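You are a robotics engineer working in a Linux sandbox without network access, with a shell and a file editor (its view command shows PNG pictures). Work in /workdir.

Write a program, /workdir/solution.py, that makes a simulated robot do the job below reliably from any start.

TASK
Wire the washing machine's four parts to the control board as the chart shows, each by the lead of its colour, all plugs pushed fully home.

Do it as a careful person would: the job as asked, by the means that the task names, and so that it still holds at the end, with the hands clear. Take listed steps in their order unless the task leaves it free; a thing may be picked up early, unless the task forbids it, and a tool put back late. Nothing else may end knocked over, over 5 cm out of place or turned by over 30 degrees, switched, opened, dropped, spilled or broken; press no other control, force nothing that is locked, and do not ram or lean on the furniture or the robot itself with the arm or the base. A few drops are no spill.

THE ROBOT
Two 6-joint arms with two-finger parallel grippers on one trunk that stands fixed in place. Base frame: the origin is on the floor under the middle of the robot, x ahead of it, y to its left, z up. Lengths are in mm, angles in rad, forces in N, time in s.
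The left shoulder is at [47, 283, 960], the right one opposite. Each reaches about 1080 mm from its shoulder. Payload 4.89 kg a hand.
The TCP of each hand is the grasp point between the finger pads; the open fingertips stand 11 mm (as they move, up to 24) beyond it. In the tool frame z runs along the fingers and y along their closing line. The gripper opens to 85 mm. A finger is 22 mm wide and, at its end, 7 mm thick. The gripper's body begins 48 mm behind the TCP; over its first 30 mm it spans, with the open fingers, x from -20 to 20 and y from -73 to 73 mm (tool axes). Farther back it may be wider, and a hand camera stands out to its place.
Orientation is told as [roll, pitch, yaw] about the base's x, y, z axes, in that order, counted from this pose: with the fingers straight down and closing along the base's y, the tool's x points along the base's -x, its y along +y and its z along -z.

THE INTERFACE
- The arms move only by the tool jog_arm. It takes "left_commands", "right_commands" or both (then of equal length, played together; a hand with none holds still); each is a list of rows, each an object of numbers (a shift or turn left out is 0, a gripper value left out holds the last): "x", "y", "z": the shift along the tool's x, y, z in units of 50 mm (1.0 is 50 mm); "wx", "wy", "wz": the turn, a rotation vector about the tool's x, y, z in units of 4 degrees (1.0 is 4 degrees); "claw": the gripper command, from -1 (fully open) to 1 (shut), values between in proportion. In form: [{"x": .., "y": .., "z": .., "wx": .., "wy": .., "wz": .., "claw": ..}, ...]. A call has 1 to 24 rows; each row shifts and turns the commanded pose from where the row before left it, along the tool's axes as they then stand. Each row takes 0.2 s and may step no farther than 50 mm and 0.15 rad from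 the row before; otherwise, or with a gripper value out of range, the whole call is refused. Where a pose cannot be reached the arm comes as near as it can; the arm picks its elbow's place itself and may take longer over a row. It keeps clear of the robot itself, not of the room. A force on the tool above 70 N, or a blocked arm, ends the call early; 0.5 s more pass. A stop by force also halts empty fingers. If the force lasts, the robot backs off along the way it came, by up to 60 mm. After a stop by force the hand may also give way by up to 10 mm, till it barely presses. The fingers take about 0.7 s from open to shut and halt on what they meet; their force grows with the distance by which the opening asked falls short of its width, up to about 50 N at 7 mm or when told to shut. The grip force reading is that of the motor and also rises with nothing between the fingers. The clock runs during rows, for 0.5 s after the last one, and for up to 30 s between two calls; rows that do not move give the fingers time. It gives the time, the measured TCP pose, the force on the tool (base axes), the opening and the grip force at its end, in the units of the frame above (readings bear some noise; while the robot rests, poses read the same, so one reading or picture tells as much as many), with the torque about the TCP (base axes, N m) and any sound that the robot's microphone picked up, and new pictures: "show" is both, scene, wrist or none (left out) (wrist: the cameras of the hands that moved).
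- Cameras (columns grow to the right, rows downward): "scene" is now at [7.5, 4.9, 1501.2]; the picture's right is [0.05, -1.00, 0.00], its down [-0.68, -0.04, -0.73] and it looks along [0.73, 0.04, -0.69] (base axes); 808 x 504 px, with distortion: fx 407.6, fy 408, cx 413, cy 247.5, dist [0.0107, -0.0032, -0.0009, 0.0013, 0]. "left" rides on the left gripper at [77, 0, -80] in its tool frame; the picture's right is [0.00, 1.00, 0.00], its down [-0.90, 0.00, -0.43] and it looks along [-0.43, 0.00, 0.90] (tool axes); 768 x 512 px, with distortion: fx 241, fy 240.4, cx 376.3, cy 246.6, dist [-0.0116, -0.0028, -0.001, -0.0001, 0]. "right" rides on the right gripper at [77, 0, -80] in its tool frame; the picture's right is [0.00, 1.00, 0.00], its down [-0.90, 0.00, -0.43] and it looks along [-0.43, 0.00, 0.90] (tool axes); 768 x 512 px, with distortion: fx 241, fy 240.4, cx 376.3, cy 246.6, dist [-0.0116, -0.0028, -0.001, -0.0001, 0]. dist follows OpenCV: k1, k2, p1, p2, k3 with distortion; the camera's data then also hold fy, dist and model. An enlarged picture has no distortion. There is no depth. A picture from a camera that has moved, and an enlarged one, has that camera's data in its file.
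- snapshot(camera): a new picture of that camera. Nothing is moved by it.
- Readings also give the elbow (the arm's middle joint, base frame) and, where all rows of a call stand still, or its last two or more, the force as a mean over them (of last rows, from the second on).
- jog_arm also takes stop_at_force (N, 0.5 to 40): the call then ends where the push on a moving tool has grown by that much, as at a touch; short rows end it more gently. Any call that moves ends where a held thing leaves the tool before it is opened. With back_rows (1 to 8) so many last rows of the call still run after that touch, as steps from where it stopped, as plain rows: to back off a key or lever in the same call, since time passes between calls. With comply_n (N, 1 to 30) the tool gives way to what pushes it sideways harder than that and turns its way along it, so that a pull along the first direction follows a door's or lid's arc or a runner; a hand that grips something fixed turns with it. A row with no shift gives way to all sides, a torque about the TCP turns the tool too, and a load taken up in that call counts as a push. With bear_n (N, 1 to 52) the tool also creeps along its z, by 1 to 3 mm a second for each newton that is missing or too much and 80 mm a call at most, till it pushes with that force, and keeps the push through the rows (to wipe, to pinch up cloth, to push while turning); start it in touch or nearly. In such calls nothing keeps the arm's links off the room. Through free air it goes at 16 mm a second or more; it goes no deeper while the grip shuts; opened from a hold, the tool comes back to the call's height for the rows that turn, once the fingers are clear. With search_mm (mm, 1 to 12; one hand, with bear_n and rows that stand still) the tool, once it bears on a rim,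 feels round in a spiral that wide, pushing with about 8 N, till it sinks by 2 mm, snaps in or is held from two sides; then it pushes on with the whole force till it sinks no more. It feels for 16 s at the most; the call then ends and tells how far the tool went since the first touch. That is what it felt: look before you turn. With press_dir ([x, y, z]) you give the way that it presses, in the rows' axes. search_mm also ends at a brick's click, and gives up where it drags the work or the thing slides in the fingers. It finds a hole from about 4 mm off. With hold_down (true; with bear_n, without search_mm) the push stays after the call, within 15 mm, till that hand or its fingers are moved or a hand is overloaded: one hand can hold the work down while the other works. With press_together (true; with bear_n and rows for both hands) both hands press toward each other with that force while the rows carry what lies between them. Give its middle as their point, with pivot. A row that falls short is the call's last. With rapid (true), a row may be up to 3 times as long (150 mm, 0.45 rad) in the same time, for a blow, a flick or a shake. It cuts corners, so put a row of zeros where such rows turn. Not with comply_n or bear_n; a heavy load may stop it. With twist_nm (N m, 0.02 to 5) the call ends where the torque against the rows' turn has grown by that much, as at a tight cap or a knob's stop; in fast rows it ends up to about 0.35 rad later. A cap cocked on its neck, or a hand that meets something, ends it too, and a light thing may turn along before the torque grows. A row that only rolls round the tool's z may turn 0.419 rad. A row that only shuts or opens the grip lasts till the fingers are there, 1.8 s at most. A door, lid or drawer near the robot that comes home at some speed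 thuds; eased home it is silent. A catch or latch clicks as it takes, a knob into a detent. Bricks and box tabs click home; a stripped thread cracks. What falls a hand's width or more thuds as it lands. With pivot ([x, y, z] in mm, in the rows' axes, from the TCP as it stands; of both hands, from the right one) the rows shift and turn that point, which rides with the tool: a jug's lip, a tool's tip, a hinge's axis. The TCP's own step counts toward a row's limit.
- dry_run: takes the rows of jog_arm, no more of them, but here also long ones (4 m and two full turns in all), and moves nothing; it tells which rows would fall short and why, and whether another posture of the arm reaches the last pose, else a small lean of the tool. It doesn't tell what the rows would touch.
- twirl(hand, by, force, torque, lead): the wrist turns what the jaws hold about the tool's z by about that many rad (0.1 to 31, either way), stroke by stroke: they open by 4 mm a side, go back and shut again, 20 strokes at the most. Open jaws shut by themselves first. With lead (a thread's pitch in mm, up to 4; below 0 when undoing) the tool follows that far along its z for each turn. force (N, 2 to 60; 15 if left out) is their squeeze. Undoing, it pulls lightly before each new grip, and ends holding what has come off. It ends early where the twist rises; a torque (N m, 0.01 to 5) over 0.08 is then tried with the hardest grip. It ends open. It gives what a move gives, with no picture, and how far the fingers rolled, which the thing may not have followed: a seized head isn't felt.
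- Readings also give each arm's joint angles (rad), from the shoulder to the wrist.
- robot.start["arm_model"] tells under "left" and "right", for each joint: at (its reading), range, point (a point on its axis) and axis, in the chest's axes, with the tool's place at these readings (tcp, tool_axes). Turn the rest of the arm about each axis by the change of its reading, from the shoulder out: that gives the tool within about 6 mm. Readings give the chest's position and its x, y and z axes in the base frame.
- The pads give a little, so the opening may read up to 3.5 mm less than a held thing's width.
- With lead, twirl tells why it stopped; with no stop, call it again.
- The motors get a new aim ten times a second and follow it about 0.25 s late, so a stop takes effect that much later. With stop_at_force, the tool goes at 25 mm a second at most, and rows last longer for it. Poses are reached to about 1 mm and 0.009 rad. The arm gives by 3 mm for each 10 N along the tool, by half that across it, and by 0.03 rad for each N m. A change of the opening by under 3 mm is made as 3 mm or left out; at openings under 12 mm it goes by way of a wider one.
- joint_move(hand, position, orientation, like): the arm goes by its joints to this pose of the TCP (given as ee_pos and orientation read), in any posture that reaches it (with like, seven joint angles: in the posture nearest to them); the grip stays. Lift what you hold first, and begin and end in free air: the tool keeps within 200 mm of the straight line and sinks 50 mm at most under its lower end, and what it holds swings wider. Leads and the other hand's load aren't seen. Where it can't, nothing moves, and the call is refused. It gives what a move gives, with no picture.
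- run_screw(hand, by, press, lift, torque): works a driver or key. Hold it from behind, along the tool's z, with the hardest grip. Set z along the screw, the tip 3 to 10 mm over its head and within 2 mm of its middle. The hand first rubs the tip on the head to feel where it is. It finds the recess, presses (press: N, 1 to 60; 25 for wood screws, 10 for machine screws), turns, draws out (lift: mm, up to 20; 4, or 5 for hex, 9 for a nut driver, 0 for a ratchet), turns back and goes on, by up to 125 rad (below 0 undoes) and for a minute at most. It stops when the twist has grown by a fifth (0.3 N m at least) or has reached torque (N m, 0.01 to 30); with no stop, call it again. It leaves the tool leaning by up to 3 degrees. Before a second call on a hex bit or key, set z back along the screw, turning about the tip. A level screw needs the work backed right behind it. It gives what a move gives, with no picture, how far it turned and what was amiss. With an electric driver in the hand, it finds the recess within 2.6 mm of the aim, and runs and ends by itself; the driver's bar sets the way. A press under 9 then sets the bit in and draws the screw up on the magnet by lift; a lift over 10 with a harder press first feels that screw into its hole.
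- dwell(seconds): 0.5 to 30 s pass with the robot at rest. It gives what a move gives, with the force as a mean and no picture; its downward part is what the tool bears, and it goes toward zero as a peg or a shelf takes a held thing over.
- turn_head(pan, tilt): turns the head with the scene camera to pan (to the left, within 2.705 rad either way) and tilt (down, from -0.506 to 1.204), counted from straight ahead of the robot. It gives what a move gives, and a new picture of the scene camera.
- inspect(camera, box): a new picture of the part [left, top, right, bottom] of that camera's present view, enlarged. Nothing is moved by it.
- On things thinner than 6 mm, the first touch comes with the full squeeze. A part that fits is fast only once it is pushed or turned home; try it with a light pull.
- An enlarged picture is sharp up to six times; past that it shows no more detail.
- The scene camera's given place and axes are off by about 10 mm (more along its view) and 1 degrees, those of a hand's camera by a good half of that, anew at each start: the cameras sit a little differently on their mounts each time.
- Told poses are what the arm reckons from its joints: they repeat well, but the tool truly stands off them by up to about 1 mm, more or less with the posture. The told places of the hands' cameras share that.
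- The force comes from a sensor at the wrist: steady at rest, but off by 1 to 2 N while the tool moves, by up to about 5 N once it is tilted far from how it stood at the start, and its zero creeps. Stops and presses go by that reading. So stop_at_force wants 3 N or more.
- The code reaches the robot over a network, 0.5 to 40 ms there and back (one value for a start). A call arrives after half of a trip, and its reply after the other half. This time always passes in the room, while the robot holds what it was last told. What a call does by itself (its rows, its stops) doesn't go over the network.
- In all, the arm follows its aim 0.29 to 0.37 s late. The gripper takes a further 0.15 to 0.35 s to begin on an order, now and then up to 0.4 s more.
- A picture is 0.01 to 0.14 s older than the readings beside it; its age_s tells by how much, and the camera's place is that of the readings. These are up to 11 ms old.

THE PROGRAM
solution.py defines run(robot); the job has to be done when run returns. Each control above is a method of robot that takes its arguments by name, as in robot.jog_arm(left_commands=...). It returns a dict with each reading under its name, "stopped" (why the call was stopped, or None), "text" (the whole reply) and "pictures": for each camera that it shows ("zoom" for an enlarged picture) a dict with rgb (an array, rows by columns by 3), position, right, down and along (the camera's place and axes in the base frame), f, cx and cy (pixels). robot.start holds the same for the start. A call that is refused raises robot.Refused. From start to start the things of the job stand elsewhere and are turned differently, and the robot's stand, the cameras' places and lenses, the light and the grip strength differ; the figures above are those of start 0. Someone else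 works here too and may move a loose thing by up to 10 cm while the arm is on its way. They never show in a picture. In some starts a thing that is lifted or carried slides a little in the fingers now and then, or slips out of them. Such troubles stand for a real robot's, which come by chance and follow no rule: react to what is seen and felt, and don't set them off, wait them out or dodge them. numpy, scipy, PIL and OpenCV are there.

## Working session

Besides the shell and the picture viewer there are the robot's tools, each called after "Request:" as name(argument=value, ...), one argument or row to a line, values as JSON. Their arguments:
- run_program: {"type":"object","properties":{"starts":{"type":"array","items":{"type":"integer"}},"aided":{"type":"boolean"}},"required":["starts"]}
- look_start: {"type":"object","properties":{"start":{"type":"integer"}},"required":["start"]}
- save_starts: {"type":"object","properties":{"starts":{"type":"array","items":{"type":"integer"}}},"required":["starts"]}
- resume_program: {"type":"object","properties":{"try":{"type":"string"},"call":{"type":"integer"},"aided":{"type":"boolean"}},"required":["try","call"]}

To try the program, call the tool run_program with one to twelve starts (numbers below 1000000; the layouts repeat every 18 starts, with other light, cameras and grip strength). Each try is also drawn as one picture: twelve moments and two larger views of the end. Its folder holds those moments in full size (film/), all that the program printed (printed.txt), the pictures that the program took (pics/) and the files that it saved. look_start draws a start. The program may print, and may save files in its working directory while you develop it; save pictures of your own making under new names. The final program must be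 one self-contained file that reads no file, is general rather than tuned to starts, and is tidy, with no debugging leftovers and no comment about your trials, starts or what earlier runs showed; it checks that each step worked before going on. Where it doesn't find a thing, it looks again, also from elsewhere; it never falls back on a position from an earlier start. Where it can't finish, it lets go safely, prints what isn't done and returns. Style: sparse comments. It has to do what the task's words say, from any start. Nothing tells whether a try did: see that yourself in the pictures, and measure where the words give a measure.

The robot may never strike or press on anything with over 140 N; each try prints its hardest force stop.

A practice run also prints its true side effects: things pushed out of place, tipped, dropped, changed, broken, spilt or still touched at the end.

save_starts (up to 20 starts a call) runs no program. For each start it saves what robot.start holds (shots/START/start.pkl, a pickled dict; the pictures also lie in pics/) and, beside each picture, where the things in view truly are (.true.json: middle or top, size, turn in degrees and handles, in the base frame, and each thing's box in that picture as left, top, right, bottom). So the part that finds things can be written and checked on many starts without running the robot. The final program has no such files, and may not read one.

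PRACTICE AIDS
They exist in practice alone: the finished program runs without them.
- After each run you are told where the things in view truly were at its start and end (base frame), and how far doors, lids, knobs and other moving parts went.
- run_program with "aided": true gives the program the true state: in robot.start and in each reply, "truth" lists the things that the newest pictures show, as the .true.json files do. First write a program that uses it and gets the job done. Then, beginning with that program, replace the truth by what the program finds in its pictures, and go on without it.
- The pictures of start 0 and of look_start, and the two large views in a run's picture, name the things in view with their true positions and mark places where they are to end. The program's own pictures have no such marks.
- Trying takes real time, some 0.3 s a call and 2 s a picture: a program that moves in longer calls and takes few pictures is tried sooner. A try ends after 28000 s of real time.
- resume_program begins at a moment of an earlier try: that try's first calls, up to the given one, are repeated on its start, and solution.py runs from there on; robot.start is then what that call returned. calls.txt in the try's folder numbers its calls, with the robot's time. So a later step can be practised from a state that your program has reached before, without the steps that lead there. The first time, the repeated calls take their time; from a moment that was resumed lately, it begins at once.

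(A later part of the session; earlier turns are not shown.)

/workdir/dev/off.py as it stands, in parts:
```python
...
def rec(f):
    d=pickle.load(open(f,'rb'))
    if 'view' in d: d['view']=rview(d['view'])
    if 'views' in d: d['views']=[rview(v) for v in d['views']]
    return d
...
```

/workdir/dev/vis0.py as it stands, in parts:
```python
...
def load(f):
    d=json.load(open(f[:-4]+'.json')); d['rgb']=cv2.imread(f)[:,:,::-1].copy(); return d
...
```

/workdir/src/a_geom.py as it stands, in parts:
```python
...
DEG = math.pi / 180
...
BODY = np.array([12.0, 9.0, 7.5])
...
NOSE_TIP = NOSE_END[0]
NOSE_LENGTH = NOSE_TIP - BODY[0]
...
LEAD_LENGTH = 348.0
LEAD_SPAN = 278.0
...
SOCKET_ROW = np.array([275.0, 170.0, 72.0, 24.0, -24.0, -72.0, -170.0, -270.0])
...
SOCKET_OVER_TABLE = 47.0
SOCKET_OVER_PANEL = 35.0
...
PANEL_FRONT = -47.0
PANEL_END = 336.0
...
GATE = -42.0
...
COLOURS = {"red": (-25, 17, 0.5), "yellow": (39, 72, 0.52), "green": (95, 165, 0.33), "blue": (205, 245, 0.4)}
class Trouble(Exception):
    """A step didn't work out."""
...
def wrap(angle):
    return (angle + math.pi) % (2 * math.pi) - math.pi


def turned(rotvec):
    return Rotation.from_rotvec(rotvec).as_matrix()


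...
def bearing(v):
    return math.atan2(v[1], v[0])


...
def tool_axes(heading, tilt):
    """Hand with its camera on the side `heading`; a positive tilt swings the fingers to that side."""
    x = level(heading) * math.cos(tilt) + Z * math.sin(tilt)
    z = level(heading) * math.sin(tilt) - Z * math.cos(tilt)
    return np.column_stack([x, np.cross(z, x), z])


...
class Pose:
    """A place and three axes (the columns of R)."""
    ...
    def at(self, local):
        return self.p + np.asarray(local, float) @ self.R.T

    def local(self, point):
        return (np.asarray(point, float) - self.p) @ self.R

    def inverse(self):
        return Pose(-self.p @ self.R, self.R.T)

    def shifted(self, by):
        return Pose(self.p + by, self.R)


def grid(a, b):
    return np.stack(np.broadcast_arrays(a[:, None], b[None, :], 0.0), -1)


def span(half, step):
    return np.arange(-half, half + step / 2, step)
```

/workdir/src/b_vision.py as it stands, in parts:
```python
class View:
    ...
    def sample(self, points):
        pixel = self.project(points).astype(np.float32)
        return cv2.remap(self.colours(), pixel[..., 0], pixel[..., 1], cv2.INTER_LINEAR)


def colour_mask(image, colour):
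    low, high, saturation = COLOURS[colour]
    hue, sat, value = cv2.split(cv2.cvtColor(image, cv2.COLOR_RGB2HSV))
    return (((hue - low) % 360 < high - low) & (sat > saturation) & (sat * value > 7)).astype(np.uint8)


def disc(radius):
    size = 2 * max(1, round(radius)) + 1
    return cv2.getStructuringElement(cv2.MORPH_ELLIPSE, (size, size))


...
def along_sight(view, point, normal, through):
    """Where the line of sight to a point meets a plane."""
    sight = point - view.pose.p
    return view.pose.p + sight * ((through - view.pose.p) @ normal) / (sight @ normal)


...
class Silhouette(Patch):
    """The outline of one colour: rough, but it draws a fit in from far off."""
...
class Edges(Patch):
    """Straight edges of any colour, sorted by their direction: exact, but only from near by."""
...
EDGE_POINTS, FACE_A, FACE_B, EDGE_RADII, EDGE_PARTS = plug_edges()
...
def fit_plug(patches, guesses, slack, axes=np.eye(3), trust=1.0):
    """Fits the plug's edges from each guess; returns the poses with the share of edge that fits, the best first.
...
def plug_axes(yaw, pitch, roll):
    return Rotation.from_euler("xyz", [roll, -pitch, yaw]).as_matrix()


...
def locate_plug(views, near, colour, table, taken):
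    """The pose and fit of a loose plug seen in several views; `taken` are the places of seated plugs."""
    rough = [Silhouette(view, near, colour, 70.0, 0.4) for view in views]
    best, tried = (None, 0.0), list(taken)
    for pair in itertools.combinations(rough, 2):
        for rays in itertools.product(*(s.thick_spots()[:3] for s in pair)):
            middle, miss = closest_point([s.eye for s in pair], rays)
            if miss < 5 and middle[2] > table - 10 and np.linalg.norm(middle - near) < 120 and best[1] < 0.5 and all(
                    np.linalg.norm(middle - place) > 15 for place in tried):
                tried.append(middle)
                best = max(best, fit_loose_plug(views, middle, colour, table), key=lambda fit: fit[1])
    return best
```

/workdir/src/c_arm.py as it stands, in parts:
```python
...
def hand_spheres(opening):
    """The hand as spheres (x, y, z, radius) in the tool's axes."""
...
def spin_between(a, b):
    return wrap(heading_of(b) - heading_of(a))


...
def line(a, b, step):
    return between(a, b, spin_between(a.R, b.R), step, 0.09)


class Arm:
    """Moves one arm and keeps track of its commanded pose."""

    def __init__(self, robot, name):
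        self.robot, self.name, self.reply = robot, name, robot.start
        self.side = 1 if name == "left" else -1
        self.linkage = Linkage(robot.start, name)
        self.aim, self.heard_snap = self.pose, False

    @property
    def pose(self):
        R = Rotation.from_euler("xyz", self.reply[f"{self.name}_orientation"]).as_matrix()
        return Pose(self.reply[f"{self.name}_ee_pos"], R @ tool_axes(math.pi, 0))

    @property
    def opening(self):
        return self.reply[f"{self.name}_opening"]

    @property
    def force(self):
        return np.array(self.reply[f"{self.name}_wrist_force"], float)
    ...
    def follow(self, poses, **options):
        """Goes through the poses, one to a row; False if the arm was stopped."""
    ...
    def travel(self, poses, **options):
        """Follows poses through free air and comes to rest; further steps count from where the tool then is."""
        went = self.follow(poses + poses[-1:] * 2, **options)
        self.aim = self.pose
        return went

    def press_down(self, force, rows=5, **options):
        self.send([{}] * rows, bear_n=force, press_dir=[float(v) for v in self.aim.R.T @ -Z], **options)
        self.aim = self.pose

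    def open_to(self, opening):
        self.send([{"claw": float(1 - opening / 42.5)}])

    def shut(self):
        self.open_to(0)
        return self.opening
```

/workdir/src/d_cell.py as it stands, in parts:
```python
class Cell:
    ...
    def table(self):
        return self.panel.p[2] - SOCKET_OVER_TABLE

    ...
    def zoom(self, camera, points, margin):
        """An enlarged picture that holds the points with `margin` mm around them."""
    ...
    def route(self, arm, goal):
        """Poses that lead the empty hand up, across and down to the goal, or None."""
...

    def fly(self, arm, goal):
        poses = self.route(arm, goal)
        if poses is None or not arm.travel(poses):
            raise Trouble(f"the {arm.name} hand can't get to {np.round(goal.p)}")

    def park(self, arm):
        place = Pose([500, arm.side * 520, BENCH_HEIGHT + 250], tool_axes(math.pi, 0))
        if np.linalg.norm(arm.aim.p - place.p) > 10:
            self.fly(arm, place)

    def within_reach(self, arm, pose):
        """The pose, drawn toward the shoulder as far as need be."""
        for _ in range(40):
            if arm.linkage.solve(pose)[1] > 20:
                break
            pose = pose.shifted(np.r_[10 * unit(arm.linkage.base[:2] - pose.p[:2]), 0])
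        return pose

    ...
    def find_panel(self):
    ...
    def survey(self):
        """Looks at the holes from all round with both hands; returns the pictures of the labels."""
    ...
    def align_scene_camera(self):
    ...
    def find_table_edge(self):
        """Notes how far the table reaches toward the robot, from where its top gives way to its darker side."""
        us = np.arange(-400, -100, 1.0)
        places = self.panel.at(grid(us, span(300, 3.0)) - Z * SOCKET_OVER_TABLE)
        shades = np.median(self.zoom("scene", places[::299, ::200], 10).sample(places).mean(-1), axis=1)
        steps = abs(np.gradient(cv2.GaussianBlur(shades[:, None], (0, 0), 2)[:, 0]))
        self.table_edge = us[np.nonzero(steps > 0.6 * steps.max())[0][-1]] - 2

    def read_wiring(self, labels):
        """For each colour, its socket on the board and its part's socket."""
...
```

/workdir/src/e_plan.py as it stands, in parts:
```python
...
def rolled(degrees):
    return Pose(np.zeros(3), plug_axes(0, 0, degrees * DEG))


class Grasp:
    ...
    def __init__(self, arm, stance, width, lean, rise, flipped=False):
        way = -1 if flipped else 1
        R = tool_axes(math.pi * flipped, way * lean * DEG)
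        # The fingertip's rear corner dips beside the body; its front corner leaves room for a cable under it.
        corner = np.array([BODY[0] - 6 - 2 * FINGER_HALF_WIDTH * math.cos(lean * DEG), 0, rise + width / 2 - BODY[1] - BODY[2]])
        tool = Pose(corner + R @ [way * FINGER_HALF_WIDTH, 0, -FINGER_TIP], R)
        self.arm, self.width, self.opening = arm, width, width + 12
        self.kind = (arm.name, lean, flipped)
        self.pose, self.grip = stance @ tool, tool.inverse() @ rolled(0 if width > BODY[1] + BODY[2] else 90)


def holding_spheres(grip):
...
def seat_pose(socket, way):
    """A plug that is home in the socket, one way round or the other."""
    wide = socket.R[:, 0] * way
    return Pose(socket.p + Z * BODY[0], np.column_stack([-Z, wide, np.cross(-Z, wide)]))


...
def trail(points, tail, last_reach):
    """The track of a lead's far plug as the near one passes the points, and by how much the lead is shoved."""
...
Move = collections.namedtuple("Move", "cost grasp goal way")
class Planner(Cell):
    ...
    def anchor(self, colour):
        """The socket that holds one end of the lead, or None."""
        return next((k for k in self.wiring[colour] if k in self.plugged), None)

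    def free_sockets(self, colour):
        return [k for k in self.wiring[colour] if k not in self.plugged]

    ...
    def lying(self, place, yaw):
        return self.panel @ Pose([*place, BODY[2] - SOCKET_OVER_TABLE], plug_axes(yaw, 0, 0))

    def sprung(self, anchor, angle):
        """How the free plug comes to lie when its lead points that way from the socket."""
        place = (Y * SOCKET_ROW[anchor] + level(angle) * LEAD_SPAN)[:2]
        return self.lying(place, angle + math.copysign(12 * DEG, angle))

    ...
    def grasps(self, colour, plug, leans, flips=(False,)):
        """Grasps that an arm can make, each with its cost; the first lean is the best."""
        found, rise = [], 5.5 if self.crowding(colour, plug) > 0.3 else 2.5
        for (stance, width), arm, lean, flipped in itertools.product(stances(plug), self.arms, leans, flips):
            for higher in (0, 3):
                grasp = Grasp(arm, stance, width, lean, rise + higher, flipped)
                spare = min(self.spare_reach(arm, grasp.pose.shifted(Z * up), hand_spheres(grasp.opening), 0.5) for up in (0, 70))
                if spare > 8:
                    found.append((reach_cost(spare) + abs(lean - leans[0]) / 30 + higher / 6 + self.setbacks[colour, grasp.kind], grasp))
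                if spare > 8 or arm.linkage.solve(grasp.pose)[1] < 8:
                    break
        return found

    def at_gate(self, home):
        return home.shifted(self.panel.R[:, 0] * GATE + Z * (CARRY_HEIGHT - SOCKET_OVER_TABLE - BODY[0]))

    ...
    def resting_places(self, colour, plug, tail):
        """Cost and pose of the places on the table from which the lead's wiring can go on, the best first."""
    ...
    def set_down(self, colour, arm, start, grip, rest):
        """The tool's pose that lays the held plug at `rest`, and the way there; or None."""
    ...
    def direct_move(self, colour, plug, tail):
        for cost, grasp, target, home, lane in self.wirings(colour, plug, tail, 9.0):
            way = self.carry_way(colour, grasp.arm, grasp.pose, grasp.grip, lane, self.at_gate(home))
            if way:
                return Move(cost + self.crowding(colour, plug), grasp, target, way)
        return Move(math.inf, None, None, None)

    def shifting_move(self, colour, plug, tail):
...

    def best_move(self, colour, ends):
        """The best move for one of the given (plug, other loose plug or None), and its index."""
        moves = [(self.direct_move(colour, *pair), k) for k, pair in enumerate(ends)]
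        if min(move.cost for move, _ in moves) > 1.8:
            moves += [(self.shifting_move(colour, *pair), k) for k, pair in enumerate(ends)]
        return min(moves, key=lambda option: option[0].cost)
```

View /workdir/start0/pics/000_scene.png

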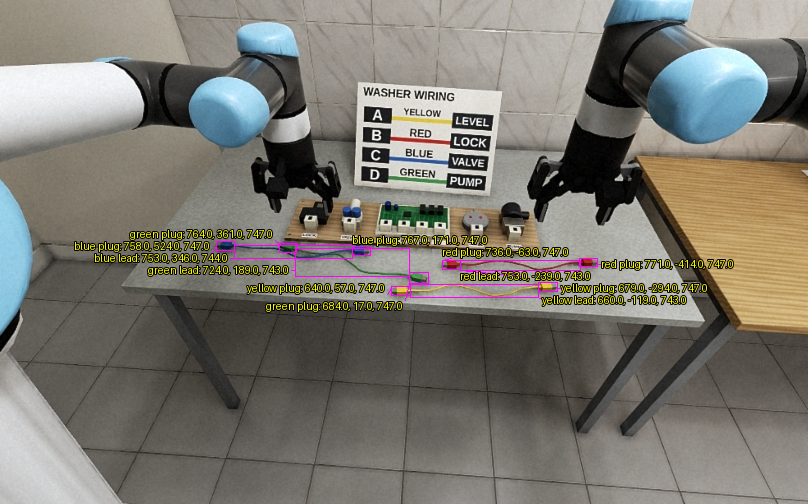

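```bash
cd /workdir && cp -r src /tmp/src_v3 && cat > src/f_look.py <<'EOF'


class Spotter(Planner):
    """Finds the plugs: on the table, in the fingers and in their sockets."""

    def __init__(self, robot):
        super().__init__(robot)
        self.fixtures = {}

    def rough_pose(self, view, point, colour):
        """A plug's likely pose from one far picture: in its socket, over the table's edge, on the panel or on the table."""
        for k in self.wiring[colour]:
            seat = seat_pose(self.socket(k), 1).shifted(Z * 3)
            if np.linalg.norm(along_sight(view, point, Z, seat.p) - seat.p) < 16:
                return None if k in self.plugged else seat
        u, v, _ = self.panel.local(point)
        if u < self.table_edge - 15:
            slope = self.panel @ Pose([self.table_edge, 0, BODY[2] - SOCKET_OVER_TABLE], plug_axes(math.pi, -0.9, 0))
            return Pose(along_sight(view, point, slope.R[:, 2], slope.p), slope.R)
        if u > PANEL_FRONT + 10 and abs(v) < PANEL_END + 5:
            point = along_sight(view, point, Z, self.panel.p + Z * (BODY[2] - SOCKET_OVER_PANEL))
        guesses = [Pose(point, plug_axes(yaw * DEG, 0, roll * DEG)) for yaw in range(0, 360, 20) for roll in (0, 90)]
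        return fit_plug([Silhouette(view, point, colour, 40.0, 0.4)], guesses, [30, 30, 1, 0.01, 0.01, 1])[0][0]

    def look_over_table(self):
        """Rough poses of the loose plugs, by colour; notes where the leads lie."""
        for arm in self.arms:
            self.park(arm)
        halves = [self.zoom("scene", [self.panel.at([u, side * v, -40]) for u in (-300, 100) for v in (-20, 620)], 20)
                  for side in (-1, 1)]
        flat = grid(np.arange(-400, 170, 1.0), span(680, 1.0)) + Z * (BODY[2] - SOCKET_OVER_TABLE)
        places, left = self.panel.at(flat), flat[..., 1] > 0
        image = np.where(left[..., None], halves[1].sample(places), halves[0].sample(places))
        over_panel = (flat[..., 0] > PANEL_FRONT + 3) & (abs(flat[..., 1]) < PANEL_END + 25)
        plugs, leads = {}, {}
        for colour in COLOURS:
            mask = cv2.morphologyEx(colour_mask(image, colour), cv2.MORPH_CLOSE, disc(1))
            fixtures = self.fixtures.setdefault(colour, cv2.dilate(mask & over_panel, disc(3)) & (abs(flat[..., 1]) < PANEL_END))
            mask &= 1 - fixtures
            leads[colour] = flat[::2, ::2][(mask & ~over_panel)[::2, ::2] > 0][:, :2]
            count, _, stats, middles = cv2.connectedComponentsWithStats(cv2.erode(mask, disc(5), borderValue=0))
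            found = [np.rint(middles[k]).astype(int) for k in np.argsort(-stats[:, cv2.CC_STAT_AREA])
                     if k > 0 and 15 < stats[k, cv2.CC_STAT_AREA] < 900]
            poses = [self.rough_pose(halves[int(left[i, j])], places[i, j], colour) for j, i in found[:4]]
            plugs[colour] = [pose for pose in poses if pose is not None]
        for colour in COLOURS:
            self.clutter[colour] = cKDTree(np.vstack([leads[c] for c in COLOURS if c != colour] + [[1e4, 1e4]]))
        return plugs

    def viewpoints(self, arm, point):
        """Poses from which the hand's camera looks at the point from several sides."""
        for u, v, tilt in ((-45, 130, 0), (-45, -130, 0), (-140, 0, -20), (40, 0, 15), (-120, 110, -15), (-120, -110, -15)):
            axes = self.panel.R @ tool_axes(math.pi, tilt * DEG)
            eye = np.r_[(point + self.panel.R @ [u, arm.side * v, 0])[:2], 0]
            place = np.r_[(eye - axes @ self.brackets[arm.name].p)[:2], self.cruise]
            yield self.within_reach(arm, Pose(place, axes))

    def look_closely(self, near, colour):
        """The plug's pose from several pictures by the nearer hand, or None."""
        arm = max(self.arms, key=lambda a: a.side * near[1])
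        views, taken = [], [self.holes[k] + Z * BODY[0] for k in self.plugged]
        self.use(arm)
        for pose in self.viewpoints(arm, near):
            if self.route(arm, pose) is not None:
                self.fly(arm, pose)
                views.append(self.zoom(arm.name, near, 55))
                if len(views) > 2:
                    plug, share = locate_plug(views[-3:], near, colour, self.table, taken)
                    if plug is None or share > 0.8 - 0.1 * len(views):
                        return plug
        return None

    def look_again(self, arm, plug):
        """The plug's pose as the hand's camera sees it just before the grasp, or None if it is gone."""
        guesses = [plug.shifted([dx, dy, 0]) for dx in span(6, 1.2) for dy in span(6, 1.2)]
        plug, share = fit_plug([Edges(self.zoom(arm.name, plug.p, 38), plug.p)], guesses, [5, 5, 0.1, 0.005, 0.005, 0.1])[0]
        return plug if share > 0.4 else None

    def measure_grip(self, arm, grip):
        """The held plug's pose in the tool's axes, or None; it may have slid since `grip` was measured."""
        held = arm.pose @ grip
        guesses = [held.shifted(held.R[:, 0] * slide) for slide in span(10, 1)]
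        pinched = (EDGE_PARTS == "body") & (abs(np.cross(FACE_A, FACE_B) @ grip.R[1]) < 0.5)
        axes = np.column_stack([held.R[:, 0], arm.pose.R[:, 1], np.cross(held.R[:, 0], arm.pose.R[:, 1])])
        plug, share = fit_plug([Edges(self.zoom(arm.name, held.p, 30), held.p)], guesses,
                               [10, 1, 0.05, 0.005, 0.005, 0.005], axes, 1.0 - pinched)[0]
        return arm.pose.inverse() @ plug if share > 0.3 else None

    def gap_under(self, view, target):
        """How far a plug stands proud of the socket, or None if none is made out there."""
        seat = seat_pose(self.socket(target), 1)
        plug, share = fit_plug([Edges(view, seat.p)], [seat.shifted(Z * gap) for gap in range(12)],
                               [0.5, 0.5, 10, 0.01, 0.01, 0.02], trust=1.0 * (EDGE_PARTS != "nose"))[0]
        return plug.p[2] - seat.p[2] if share > 0.3 else None

    def is_home(self, target, colour):
        """Looks from the front whether a plug of that colour sits right down on the socket."""
        middle = self.holes[target] + Z * BODY[0]
        arm = max(self.arms, key=lambda a: a.side * middle[1])
        self.use(arm)
        for aside in (0, 45, -45):
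            pose = Pose(middle + self.panel.R @ [-85, aside, 35], self.panel.R @ tool_axes(math.pi, -35 * DEG))
            if self.route(arm, pose) is not None:
                self.fly(arm, pose)
                view = self.zoom(arm.name, middle, 30)
                face = view.sample(middle + (grid(span(7, 1), span(5, 1))[..., ::-1] - X * BODY[1]) @ self.panel.R.T)
                gap = self.gap_under(view, target)
                if gap is not None and colour_mask(face, colour).mean() > 0.4:
                    return gap < 1.6
        return False
EOF
cat > src/g_job.py <<'EOF'


class Wirer(Spotter):
    """Picks the plugs up, carries them to their sockets and pushes them home."""

    def pick(self, grasp, plug, colour):
        """Closes the fingers on the plug; returns its pose in the tool's axes."""
        arm = grasp.arm
        self.use(arm)
        arm.open_to(grasp.opening)
        self.fly(arm, grasp.pose.shifted(grasp.away * 70), grasp.pose.shifted(grasp.away * 32))
        seen = self.look_again(arm, plug)
        if seen is None:
            raise Trouble(f"the {colour} plug isn't where it was")
        pose = seen @ plug.inverse() @ grasp.pose
        arm.follow(line(arm.aim, pose.shifted(grasp.away * 20), 8.0))
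        arm.follow(line(arm.aim, pose, 3.0), stop_at_force=7)
        if np.linalg.norm(arm.pose.p - pose.p) > 4 or abs(arm.shut() - grasp.width) > 1.4:
            width = arm.opening
            self.let_go(arm, grasp.opening, grasp.away * 45)
            raise Trouble(f"no clean grip on the {colour} plug (opening {width:.0f} mm)")
        grip = arm.pose.inverse() @ pose @ grasp.grip
        return Pose(grip.p * [1, 0, 1], grasp.grip.R)

    def let_go(self, arm, opening, away):
        arm.open_to(opening)
        arm.travel(line(arm.aim, arm.aim.shifted(away), 10.0))

    def carry(self, arm, poses):
        went = arm.travel(poses)
        if not arm.holds_plug:
            raise Trouble("the plug has slipped out of the fingers")
        if not went:
            raise Trouble(f"the {arm.name} arm was stopped: {arm.reply['stopped']}")

    def lay_down(self, arm, pose, way):
        self.carry(arm, way + line(way[-1], pose.shifted(Z * 16), 12.0))
        arm.follow(line(arm.aim, pose, 3.0), stop_at_force=6)
        self.let_go(arm, arm.opening + 12, Z * 50)

    def put_back(self, arm, grip, colour, tail):
        """Lays a plug that couldn't go in on the table in front of the panel."""
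        held = arm.aim @ grip
        fallback = [(0, self.lying((-120, self.place(held)[1]), yaw * DEG)) for yaw in range(0, 360, 30)]
        for _, rest in self.resting_places(colour, held, tail) + fallback:
            landing = self.set_down(colour, arm, arm.aim, grip, rest)
            if landing:
                return self.lay_down(arm, *landing)
        self.let_go(arm, arm.opening + 12, Z * 50)

    def enter(self, arm, grip, socket):
        """Comes in low from the front and lowers the nose into the hole, feeling for it if need be."""
        def nose():
            return socket.local((arm.pose @ grip).at(NOSE_TIP * X))

        home = max((seat_pose(socket, way) @ grip.inverse() for way in (1, -1)), key=lambda pose: np.trace(pose.R.T @ arm.aim.R))
        gate, over = self.at_gate(home), home.shifted(Z * (NOSE_LENGTH + 4))
        arm.follow(line(arm.aim, over.shifted(socket.R[:, 0] * GATE), 5.0))
        if arm.follow(line(arm.aim, over, 5.0), stop_at_force=12):
            arm.follow(line(arm.aim, home.shifted(Z * (NOSE_LENGTH - 11)), 1.5), stop_at_force=12)
            if nose()[2] > -2.6 and arm.holds_plug:
                arm.press_down(20, 3, search_mm=5)
            if nose()[2] < -2.6 and np.linalg.norm(nose()[:2]) < 7 and arm.holds_plug:
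                return True
        up = arm.aim.shifted(Z * max(gate.p[2] - arm.aim.p[2], 0))
        self.carry(arm, line(arm.aim, up, 5.0) + line(up, gate, 10.0))
        return False

    def push_home(self, arm, target, colour):
        """Pushes straight down, harder each time, till the plug snaps; then lets go and draws back to the front."""
        arm.heard_snap = False
        for force in (30, 42, 52):
            arm.press_down(force)
            if arm.heard_snap or arm.reply["stopped"]:
                break
        arm.press_down(2, 3)
        arm.open_to(arm.opening + 9)
        clear = arm.aim.shifted(-35 * arm.aim.R[:, 2])
        front = clear.shifted(-60 * arm.aim.R[:, 2] - 80 * self.panel.R[:, 0])
        arm.travel(line(arm.aim, clear, 10.0) + line(clear, self.within_reach(arm, front), 20.0))
        self.plugged[target] = colour
        self.prospects.clear()
        if not arm.heard_snap and not self.is_home(target, colour):
            del self.plugged[target]
            raise Trouble(f"the {colour} plug hasn't gone home")

    def plug_in(self, move, grip, colour, tail):
        arm = move.grasp.arm
        self.carry(arm, move.way)
        for _ in range(2):
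            measured = self.measure_grip(arm, grip)
            if measured is not None and self.enter(arm, measured, self.socket(move.goal)):
                return self.push_home(arm, move.goal, colour)
        self.put_back(arm, grip, colour, tail)
        raise Trouble(f"the {colour} plug hasn't found its socket")

    def standing_in(self, plug, colour):
        """The socket of its own that the plug stands in without being home, or None."""
        return next((k for k in self.free_sockets(colour) if plug.R[2, 0] < -0.85
                     and np.linalg.norm(plug.at(NOSE_TIP * X) - self.holes[k] + Z * 7) < 9), None)

    def ends(self, colour, spots):
        """Each loose plug of the lead with its other loose plug, or with None."""
        if self.anchor(colour) is not None:
            return [(spot, None) for spot in spots]
        return [(spot, next((s for s in spots if s is not spot), spot @ Pose(-X * LEAD_LENGTH, turned(Z * math.pi))))
                for spot in spots]

    def choose(self, spots):
        """The loose ends to go for, the best first; a lead that is begun is finished before the next."""
        left = [colour for colour in COLOURS if self.free_sockets(colour)]
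        begun = [colour for colour in left if self.anchor(colour) is not None and self.setbacks[colour] < 4]
        ends = [(colour, *pair) for colour in begun or left for pair in self.ends(colour, spots[colour])]
        if len(ends) > 1:
            ends.sort(key=lambda end: -1 if self.standing_in(end[1], end[0]) is not None
                      else min(self.best_move(*end).cost, 20) + self.setbacks[end[0]] / 2)
        return ends

    def attempt(self, colour, spot, tail):
        """One go at a loose plug: into its socket if it can, else to a better place."""
        plug = self.look_closely(spot.p, colour)
        if plug is None:
            raise Trouble(f"the {colour} plug can't be made out")
        socket = self.standing_in(plug, colour)
        move = self.best_move(colour, plug, tail) if socket is None else self.seating_move(colour, plug, socket)
        if move.grasp is None:
            raise Trouble(f"the {colour} plug can't be reached")
        self.setbacks[colour, move.grasp.kind] += 0.6
        grip = self.pick(move.grasp, plug, colour)
        if socket is not None:
            self.push_home(move.grasp.arm, socket, colour)
        elif isinstance(move.goal, Pose):
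            self.setbacks[colour, "shifted"] += 1
            self.lay_down(move.grasp.arm, move.goal, move.way)
        else:
            self.plug_in(move, grip, colour, tail)
        self.setbacks[colour, move.grasp.kind] -= 0.6

    def wire(self):
        for arm in self.arms:
            self.park(arm)
        self.find_panel()
        labels = self.survey()
        self.align_scene_camera()
        self.find_table_edge()
        self.wiring = self.read_wiring(labels)
        for _ in range(22):
            if len(self.plugged) == len(SOCKET_ROW):
                self.plugged = {k: colour for k, colour in sorted(self.plugged.items()) if self.is_home(k, colour)}
                if len(self.plugged) == len(SOCKET_ROW):
                    break
            for colour, spot, tail in self.choose(self.look_over_table())[:1]:
                try:
                    self.attempt(colour, spot, tail)
                except Trouble as trouble:
                    print(trouble)
                    self.setbacks[colour] += 1
                    for arm in self.arms:
                        arm.open_to(30)
        self.look_over_table()
        print(self.plugged)


def run(robot):
    Wirer(robot).wire()
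EOF
python3 - <<'EOF'
import re
p='/workdir/src/e_plan.py'; s=open(p).read()
s=s.replace('''        self.pose, self.grip = stance @ tool, tool.inverse() @ rolled(0 if width > BODY[1] + BODY[2] else 90)
''','''        self.pose, self.grip = stance @ tool, tool.inverse() @ rolled(0 if width > BODY[1] + BODY[2] else 90)
        self.away = Z if abs(stance.R[2, 0]) < 0.5 else -self.pose.R[:, 2]
''')
s=s.replace("grasp.pose.shifted(Z * up), hand_spheres(grasp.opening), 0.5) for up in (0, 70))","grasp.pose.shifted(grasp.away * up), hand_spheres(grasp.opening), 0.5)\n                            for up in (0, 70))")
i=s.index("    def best_move")
s=s[:i]+'''    def seating_move(self, colour, plug, socket):
        """A grasp high up on a plug that stands in its socket."""
        options = self.grasps(colour, plug.shifted(Z * 3), (58, 66, 50, 42))
        cost, grasp = min(options, key=lambda option: option[0], default=(math.inf, None))
        return Move(cost, grasp, socket, [])

    def best_move(self, colour, plug, tail):
        direct = self.direct_move(colour, plug, tail)
        return direct if direct.cost < 1.8 else min(direct, self.shifting_move(colour, plug, tail), key=lambda move: move.cost)
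'''
open(p,'w').write(s)
p='/workdir/src/c_arm.py'; s=open(p).read()
s=s.replace('''    @property
    def force(self):
        return np.array(self.reply[f"{self.name}_wrist_force"], float)
''','''    @property
    def holds_plug(self):
        return 2 * BODY[2] - 2 < self.opening < 2 * BODY[1] + 2
''')
open(p,'w').write(s)
p='/workdir/src/d_cell.py'; s=open(p).read()
s=s.replace('''    def fly(self, arm, goal):
        poses = self.route(arm, goal)
        if poses is None or not arm.travel(poses):
''','''    def fly(self, arm, goal, beyond=None):
        poses = self.route(arm, goal)
        if poses is None or not arm.travel(poses + (line(goal, beyond, 15.0) if beyond else [])):
''')
s=s.replace('''    def within_reach(self''','''    def use(self, arm):
        """Gets the other arm out of the way."""
        self.park(self.arms[arm.side > 0])

    def within_reach(self''')
open(p,'w').write(s)
p='/workdir/src/b_vision.py'; s=open(p).read()
s=s.replace("middle[2] > table - 10 and","middle[2] > min(table - 10, near[2] - 50) and")
open(p,'w').write(s)
EOF
cat > dev/plan0.py <<'EOF'
exec(open('/workdir/dev/off.py').read())
for f in ('d_cell','e_plan','f_look','g_job'): exec(open(f'/workdir/src/{f}.py').read())
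class FakeRobot:
    def __init__(s,i): s.start=pickle.load(open(f'/workdir/shots/{i}/start.pkl','rb'))
def planner(i,cls=None):
    c=(cls or Wirer)(FakeRobot(i)); d=rec(f'/workdir/dev/cells/{i}.pkl')
    c.panel,c.holes,c.table_edge=Pose(*d['panel']),d['holes'],d['edge']; c.views=d['views']
    c.wiring={'red': (3, 0), 'yellow': (2, 6), 'green': (5, 7), 'blue': (4, 1)}
    c.clutter={k:cKDTree([[9e3,9e3]]) for k in COLOURS}
    c.park=lambda a:None
    it=itertools.cycle(c.views); c.zoom=lambda *a:next(it)
    return c
EOF
cat > dev/p2.py <<'EOF'
exec(open('/workdir/dev/plan0.py').read())
for i in map(int,sys.argv[1:]):
    c=planner(i); t=time.time(); sp=c.look_over_table()
    T=json.load(open(glob.glob(f'/workdir/shots/{i}/pics/*scene*.true.json')[0]))
    T=T if isinstance(T,list) else T['things']
    out=[]
    for col,ps in sp.items():
        for p in ps:
            tt=min([x for x in T if x['name']==col+' plug'],key=lambda x:np.linalg.norm(x['centre']-p.p))
            out.append(f"{col[0]} {np.linalg.norm(p.at(3*X)-tt['centre']):.0f}/{wrap(bearing(p.R[:,0])-tt['yaw']*DEG)/DEG:.0f}")
    print(i,f'{time.time()-t:.1f}s',out)
EOF
ls shots/0 shots/0/pics; head -c 600 shots/0/pics/*scene*.true.json; python3 dev/p2.py $(seq 0 17)
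```

```text
shots/0:
pics
start.pkl

shots/0/pics:
000_left.json
000_left.png
000_left.true.json
000_right.json
000_right.png
000_right.true.json
000_scene.json
000_scene.png
000_scene.true.json
{"time_s": 0.0, "things": [{"name": "red lead", "centre": [753.0, -239.0, 743.0], "corners": [[769.0, -394.0, 747.0], [769.0, -394.0, 747.0], [738.0, -83.0, 747.0], [738.0, -83.0, 747.0]], "top_z": 748.0, "box": [460, 260, 580, 270]}, {"name": "red plug", "centre": [736.0, -63.0, 747.0], "size": [18.0, 15.0, 45.0], "yaw": 6.0, "tilt": 90, "foot_top_z": [740.0, 755.0], "box": [442, 260, 460, 269]}, {"name": "red plug", "centre": [771.0, -414.0, 747.0], "size": [18.0, 15.0, 45.0], "yaw": -174.0, "tilt": 90, "foot_top_z": [740.0, 755.0], "box": [579, 258, 597, 266]}, {"name": "blue lead", "centre0 0.6s ['r 1/91', 'r 1/89', 'y 1/90', 'y 2/92', 'g 6/-93', 'g 1/91', 'b 1/91', 'b 1/91']
1 0.4s ['r 3/-89', 'r 1/89', 'y 4/-86', 'y 1/92', 'g 3/90', 'g 2/90', 'b 3/89', 'b 1/91']
2 0.4s ['r 4/-88', 'r 1/90', 'y 1/90', 'y 1/90', 'g 2/90', 'g 1/91', 'b 1/91', 'b 1/89']
3 0.4s ['r 2/90', 'r 1/90', 'y 2/89', 'y 2/89', 'g 1/90', 'g 1/90', 'b 6/-92', 'b 1/90']
4 0.4s ['r 6/-87', 'r 1/90', 'y 7/-87', 'y 0/89', 'g 2/92', 'g 1/92', 'b 5/-90', 'b 1/90']
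5 0.4s ['r 6/-88', 'r 1/89', 'y 6/-89', 'y 1/91', 'g 1/90', 'g 1/92', 'b 2/90', 'b 2/90']
6 0.4s ['r 5/-89', 'r 1/90', 'y 6/-85', 'y 1/91', 'g 1/90', 'g 1/91', 'b 2/90', 'b 1/89']
7 0.4s ['r 2/92', 'r 1/89', 'y 2/91', 'y 1/90', 'g 2/89', 'g 0/90', 'b 1/90', 'b 0/90']
8 0.4s ['r 3/90', 'r 2/87', 'y 3/89', 'y 2/84', 'g 4/-91', 'g 1/90', 'b 3/90', 'b 1/90']
9 0.4s ['r 2/90', 'r 1/90', 'y 2/91', 'y 1/89', 'g 5/-91', 'g 2/91', 'b 1/90', 'b 2/91']
10 0.4s ['r 2/90', 'r 1/89', 'y 1/91', 'y 1/89', 'g 1/89', 'g 1/92', 'b 7/-90', 'b 2/90']
11 0.5s ['r 1/92', 'r 1/90', 'y 6/-87', 'y 1/90', 'g 1/89', 'g 0/90', 'b 4/-92', 'b 1/90']
12 0.4s ['r 2/90', 'r 2/90', 'y 2/89', 'y 1/90', 'g 3/88', 'g 2/90', 'b 3/90', 'b 2/90']
13 0.5s ['r 1/92', 'r 1/88', 'y 2/90', 'y 1/89', 'g 1/90', 'g 1/91', 'b 1/91', 'b 2/93']
14 0.4s ['r 4/-89', 'r 1/89', 'y 2/90', 'y 1/89', 'g 2/89', 'g 1/90', 'b 3/-91', 'b 2/90']
15 0.4s ['r 5/-88', 'r 2/90', 'y 2/90', 'y 1/90', 'g 5/-92', 'g 1/91', 'b 2/90', 'b 1/90']
16 0.5s ['r 1/90', 'r 2/90', 'y 2/88', 'y 0/90', 'g 3/90', 'g 2/89', 'b 5/-91', 'b 2/91']
17 0.5s ['r 3/92', 'r 2/91', 'y 2/89', 'y 1/90', 'g 1/89', 'g 3/90', 'b 1/91', 'b 2/89']
```

```bash
cd /workdir && python3 - <<'EOF'
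p='/workdir/src/f_look.py'; s=open(p).read()
s=s.replace('''        guesses = [Pose(point, plug_axes(yaw * DEG, 0, roll * DEG)) for yaw in range(0, 360, 20) for roll in (0, 90)]
        return fit_plug([Silhouette(view, point, colour, 40.0, 0.4)], guesses, [30, 30, 1, 0.01, 0.01, 1])[0][0]
''','''        guesses = [Pose(point, plug_axes(yaw * DEG, 0, roll * DEG)) for yaw in range(0, 360, 20) for roll in (0, 90)]
        plug = fit_plug([Silhouette(view, point, colour, 40.0, 0.4)], guesses, [30, 30, 1, 0.01, 0.01, 1])[0][0]
        behind = grid(np.arange(-45, -24, 1.0), span(14, 1.0))
        return max((plug, Pose(plug.p, turned(Z * math.pi) @ plug.R)), key=lambda pose: colour_mask(view.sample(pose.at(behind)), colour).sum())
''')
open(p,'w').write(s)
EOF
python3 dev/p2.py $(seq 0 17) | grep -c -- '/-'
cat > dev/p3.py <<'EOF'
# simulate the plan with the trail model
exec(open('/workdir/dev/plan0.py').read())
def pp(c,P): 
    u,v=c.place(P); return f"({u:.0f},{v:.0f},{bearing(c.panel.R.T@P.R[:,0])/DEG:.0f})"
for i in map(int,sys.argv[1:]):
    c=planner(i); sp=c.look_over_table(); print('== layout',i,c.panel.p[:2].round())
    for step in range(16):
        if len(c.plugged)==8: break
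        def seg(a,b): return np.linspace(c.place(a),c.place(b),150)
        for col in COLOURS:
            c.clutter[col]=cKDTree(np.vstack([seg(*sp[k]) for k in COLOURS if k!=col and len(sp[k])==2]+[[1e4,1e4]]))
        t=time.time()
        col,plug,tail=c.choose(sp)[0]; t1=time.time()-t
        m=c.best_move(col,plug,tail)
        if m.grasp is None: print('  STUCK',col,pp(c,plug)); break
        end=m.way[-1]@m.grasp.grip
        pts=[c.place(p@m.grasp.grip) for p in m.way]
        if isinstance(m.goal,Pose):
            rest=m.goal@m.grasp.grip; rest=c.lying(c.place(rest),bearing(c.panel.R.T@rest.R[:,0]))
            if tail is not None:
                tr,_=trail(pts,c.place(tail),LEAD_LENGTH)
                if np.linalg.norm(tr[-1]-c.place(tail))>30: tail=c.lying(tr[-1],bearing(tr[-1]-c.place(rest)))
                sp[col]=[rest,tail]
            else: sp[col]=[rest]
            c.setbacks[col,'shifted']+=1
            d=f'shift to {pp(c,rest)}'
        else:
            spin=spin_between(m.grasp.pose.R,m.way[-1].R)/DEG
            if tail is not None:
                tr,_=trail(pts+[np.array([0,SOCKET_ROW[m.goal]])],c.place(tail),LEAD_SPAN)
                sp[col]=[c.sprung(m.goal,bearing(tr[-1]-[0,SOCKET_ROW[m.goal]]))]
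            else: sp[col]=[]
            c.plugged[m.goal]=col; c.prospects.clear()
            d=f'-> {m.goal} spin {spin:.0f} lane {min(p[0] for p in pts):.0f}'
        print(f'  {col:6} {pp(c,plug):18} {m.grasp.kind} cost {m.cost:.1f} {d} [{t1:.0f}s]')
EOF
time python3 dev/p3.py 0 1 7
```

```text
0
== layout 0 [839.  40.]
  yellow (-200,13,98)       ('left', 58, False) cost 1.1 -> 2 spin -8 lane -200 [6s]
  yellow (-142,-167,-133)   ('right', 40, False) cost 0.8 -> 6 spin 43 lane -142 [0s]
  red    (-103,-106,95)     ('right', 15, False) cost 2.2 shift to (-160,280,96) [5s]
  red    (-126,-66,-84)     ('right', 52, False) cost 0.4 -> 3 spin -6 lane -126 [3s]
  red    (-155,255,136)     ('left', 58, False) cost 0.2 -> 0 spin -46 lane -155 [0s]
  green  (-154,-20,-103)    ('left', 15, False) cost 2.4 shift to (-160,-320,-96) [3s]
  green  (-123,26,84)       ('left', 58, False) cost 0.3 -> 5 spin 6 lane -123 [2s]
  green  (-158,-301,-137)   ('right', 58, False) cost 0.2 -> 7 spin 47 lane -158 [0s]
  blue   (-72,134,-88)      ('left', 15, False) cost 2.3 shift to (-160,-120,-97) [2s]
  blue   (-160,-120,-97)    ('right', 58, False) cost 0.7 -> 4 spin 7 lane -160 [1s]
  blue   (-127,223,129)     ('left', 52, False) cost 0.3 -> 1 spin -39 lane -127 [0s]
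== layout 1 [ 891. -111.]
  blue   (-176,55,-85)      ('left', 15, False) cost 3.0 shift to (-160,-80,-85) [7s]
  blue   (-187,267,95)      ('left', 58, False) cost 1.5 -> 1 spin -5 lane -187 [5s]
  blue   (-159,-58,-137)    ('right', 40, False) cost 1.2 -> 4 spin 47 lane -159 [0s]
  red    (-86,-52,96)       ('right', 15, False) cost 2.9 shift to (-160,280,98) [6s]
  red    (-112,-65,-82)     ('right', 58, False) cost 1.2 -> 3 spin -8 lane -112 [4s]
  red    (-154,256,136)     ('left', 34, False) cost 1.1 -> 0 spin -46 lane -154 [0s]
  yellow (-186,-127,106)    ('right', 15, False) cost 3.1 shift to (-160,160,94) [4s]
  yellow (-160,160,94)      ('left', 40, False) cost 1.4 -> 2 spin -4 lane -160 [2s]
  yellow (-137,-170,-132)   ('right', 46, False) cost 0.7 -> 6 spin 42 lane -137 [0s]
  green  (-79,108,-95)      ('right', 0, False) cost 3.6 shift to (-160,-360,-96) [3s]
  green  (-126,-14,84)      ('right', 64, False) cost 1.2 -> 5 spin 6 lane -126 [0s]
  green  (-145,-309,-133)   ('right', 58, False) cost 0.3 -> 7 spin 43 lane -145 [0s]
== layout 7 [840. -10.]
  blue   (-189,41,-91)      ('left', 58, False) cost 2.2 -> 4 spin -89 lane -190 [7s]
  blue   (-153,208,135)     ('left', 46, False) cost 1.6 -> 1 spin -45 lane -153 [0s]
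  yellow (-193,-59,99)      ('left', 15, False) cost 2.2 shift to (-160,160,92) [5s]
  yellow (-160,160,92)      ('left', 58, False) cost 0.7 -> 2 spin -2 lane -160 [3s]
  yellow (-148,-163,-134)   ('right', 46, False) cost 0.6 -> 6 spin 44 lane -148 [0s]
  green  (-119,75,-87)      ('left', 58, False) cost 2.6 -> 5 spin -93 lane -190 [4s]
  green  (-135,171,131)     ('right', 15, False) cost 1.5 shift to (-149,-306,-123) [0s]
  green  (-149,-306,-123)   ('right', 58, False) cost 0.1 -> 7 spin 33 lane -149 [0s]
  red    (-102,-56,92)      ('right', 15, False) cost 2.1 shift to (-160,280,95) [2s]
  red    (-127,-66,-85)     ('right', 58, False) cost 0.3 -> 3 spin -5 lane -127 [0s]
  red    (-155,254,136)     ('left', 58, False) cost 0.4 -> 0 spin -46 lane -155 [0s]
real	1m26.823s
user	1m25.569s
sys	0m0.296s
```

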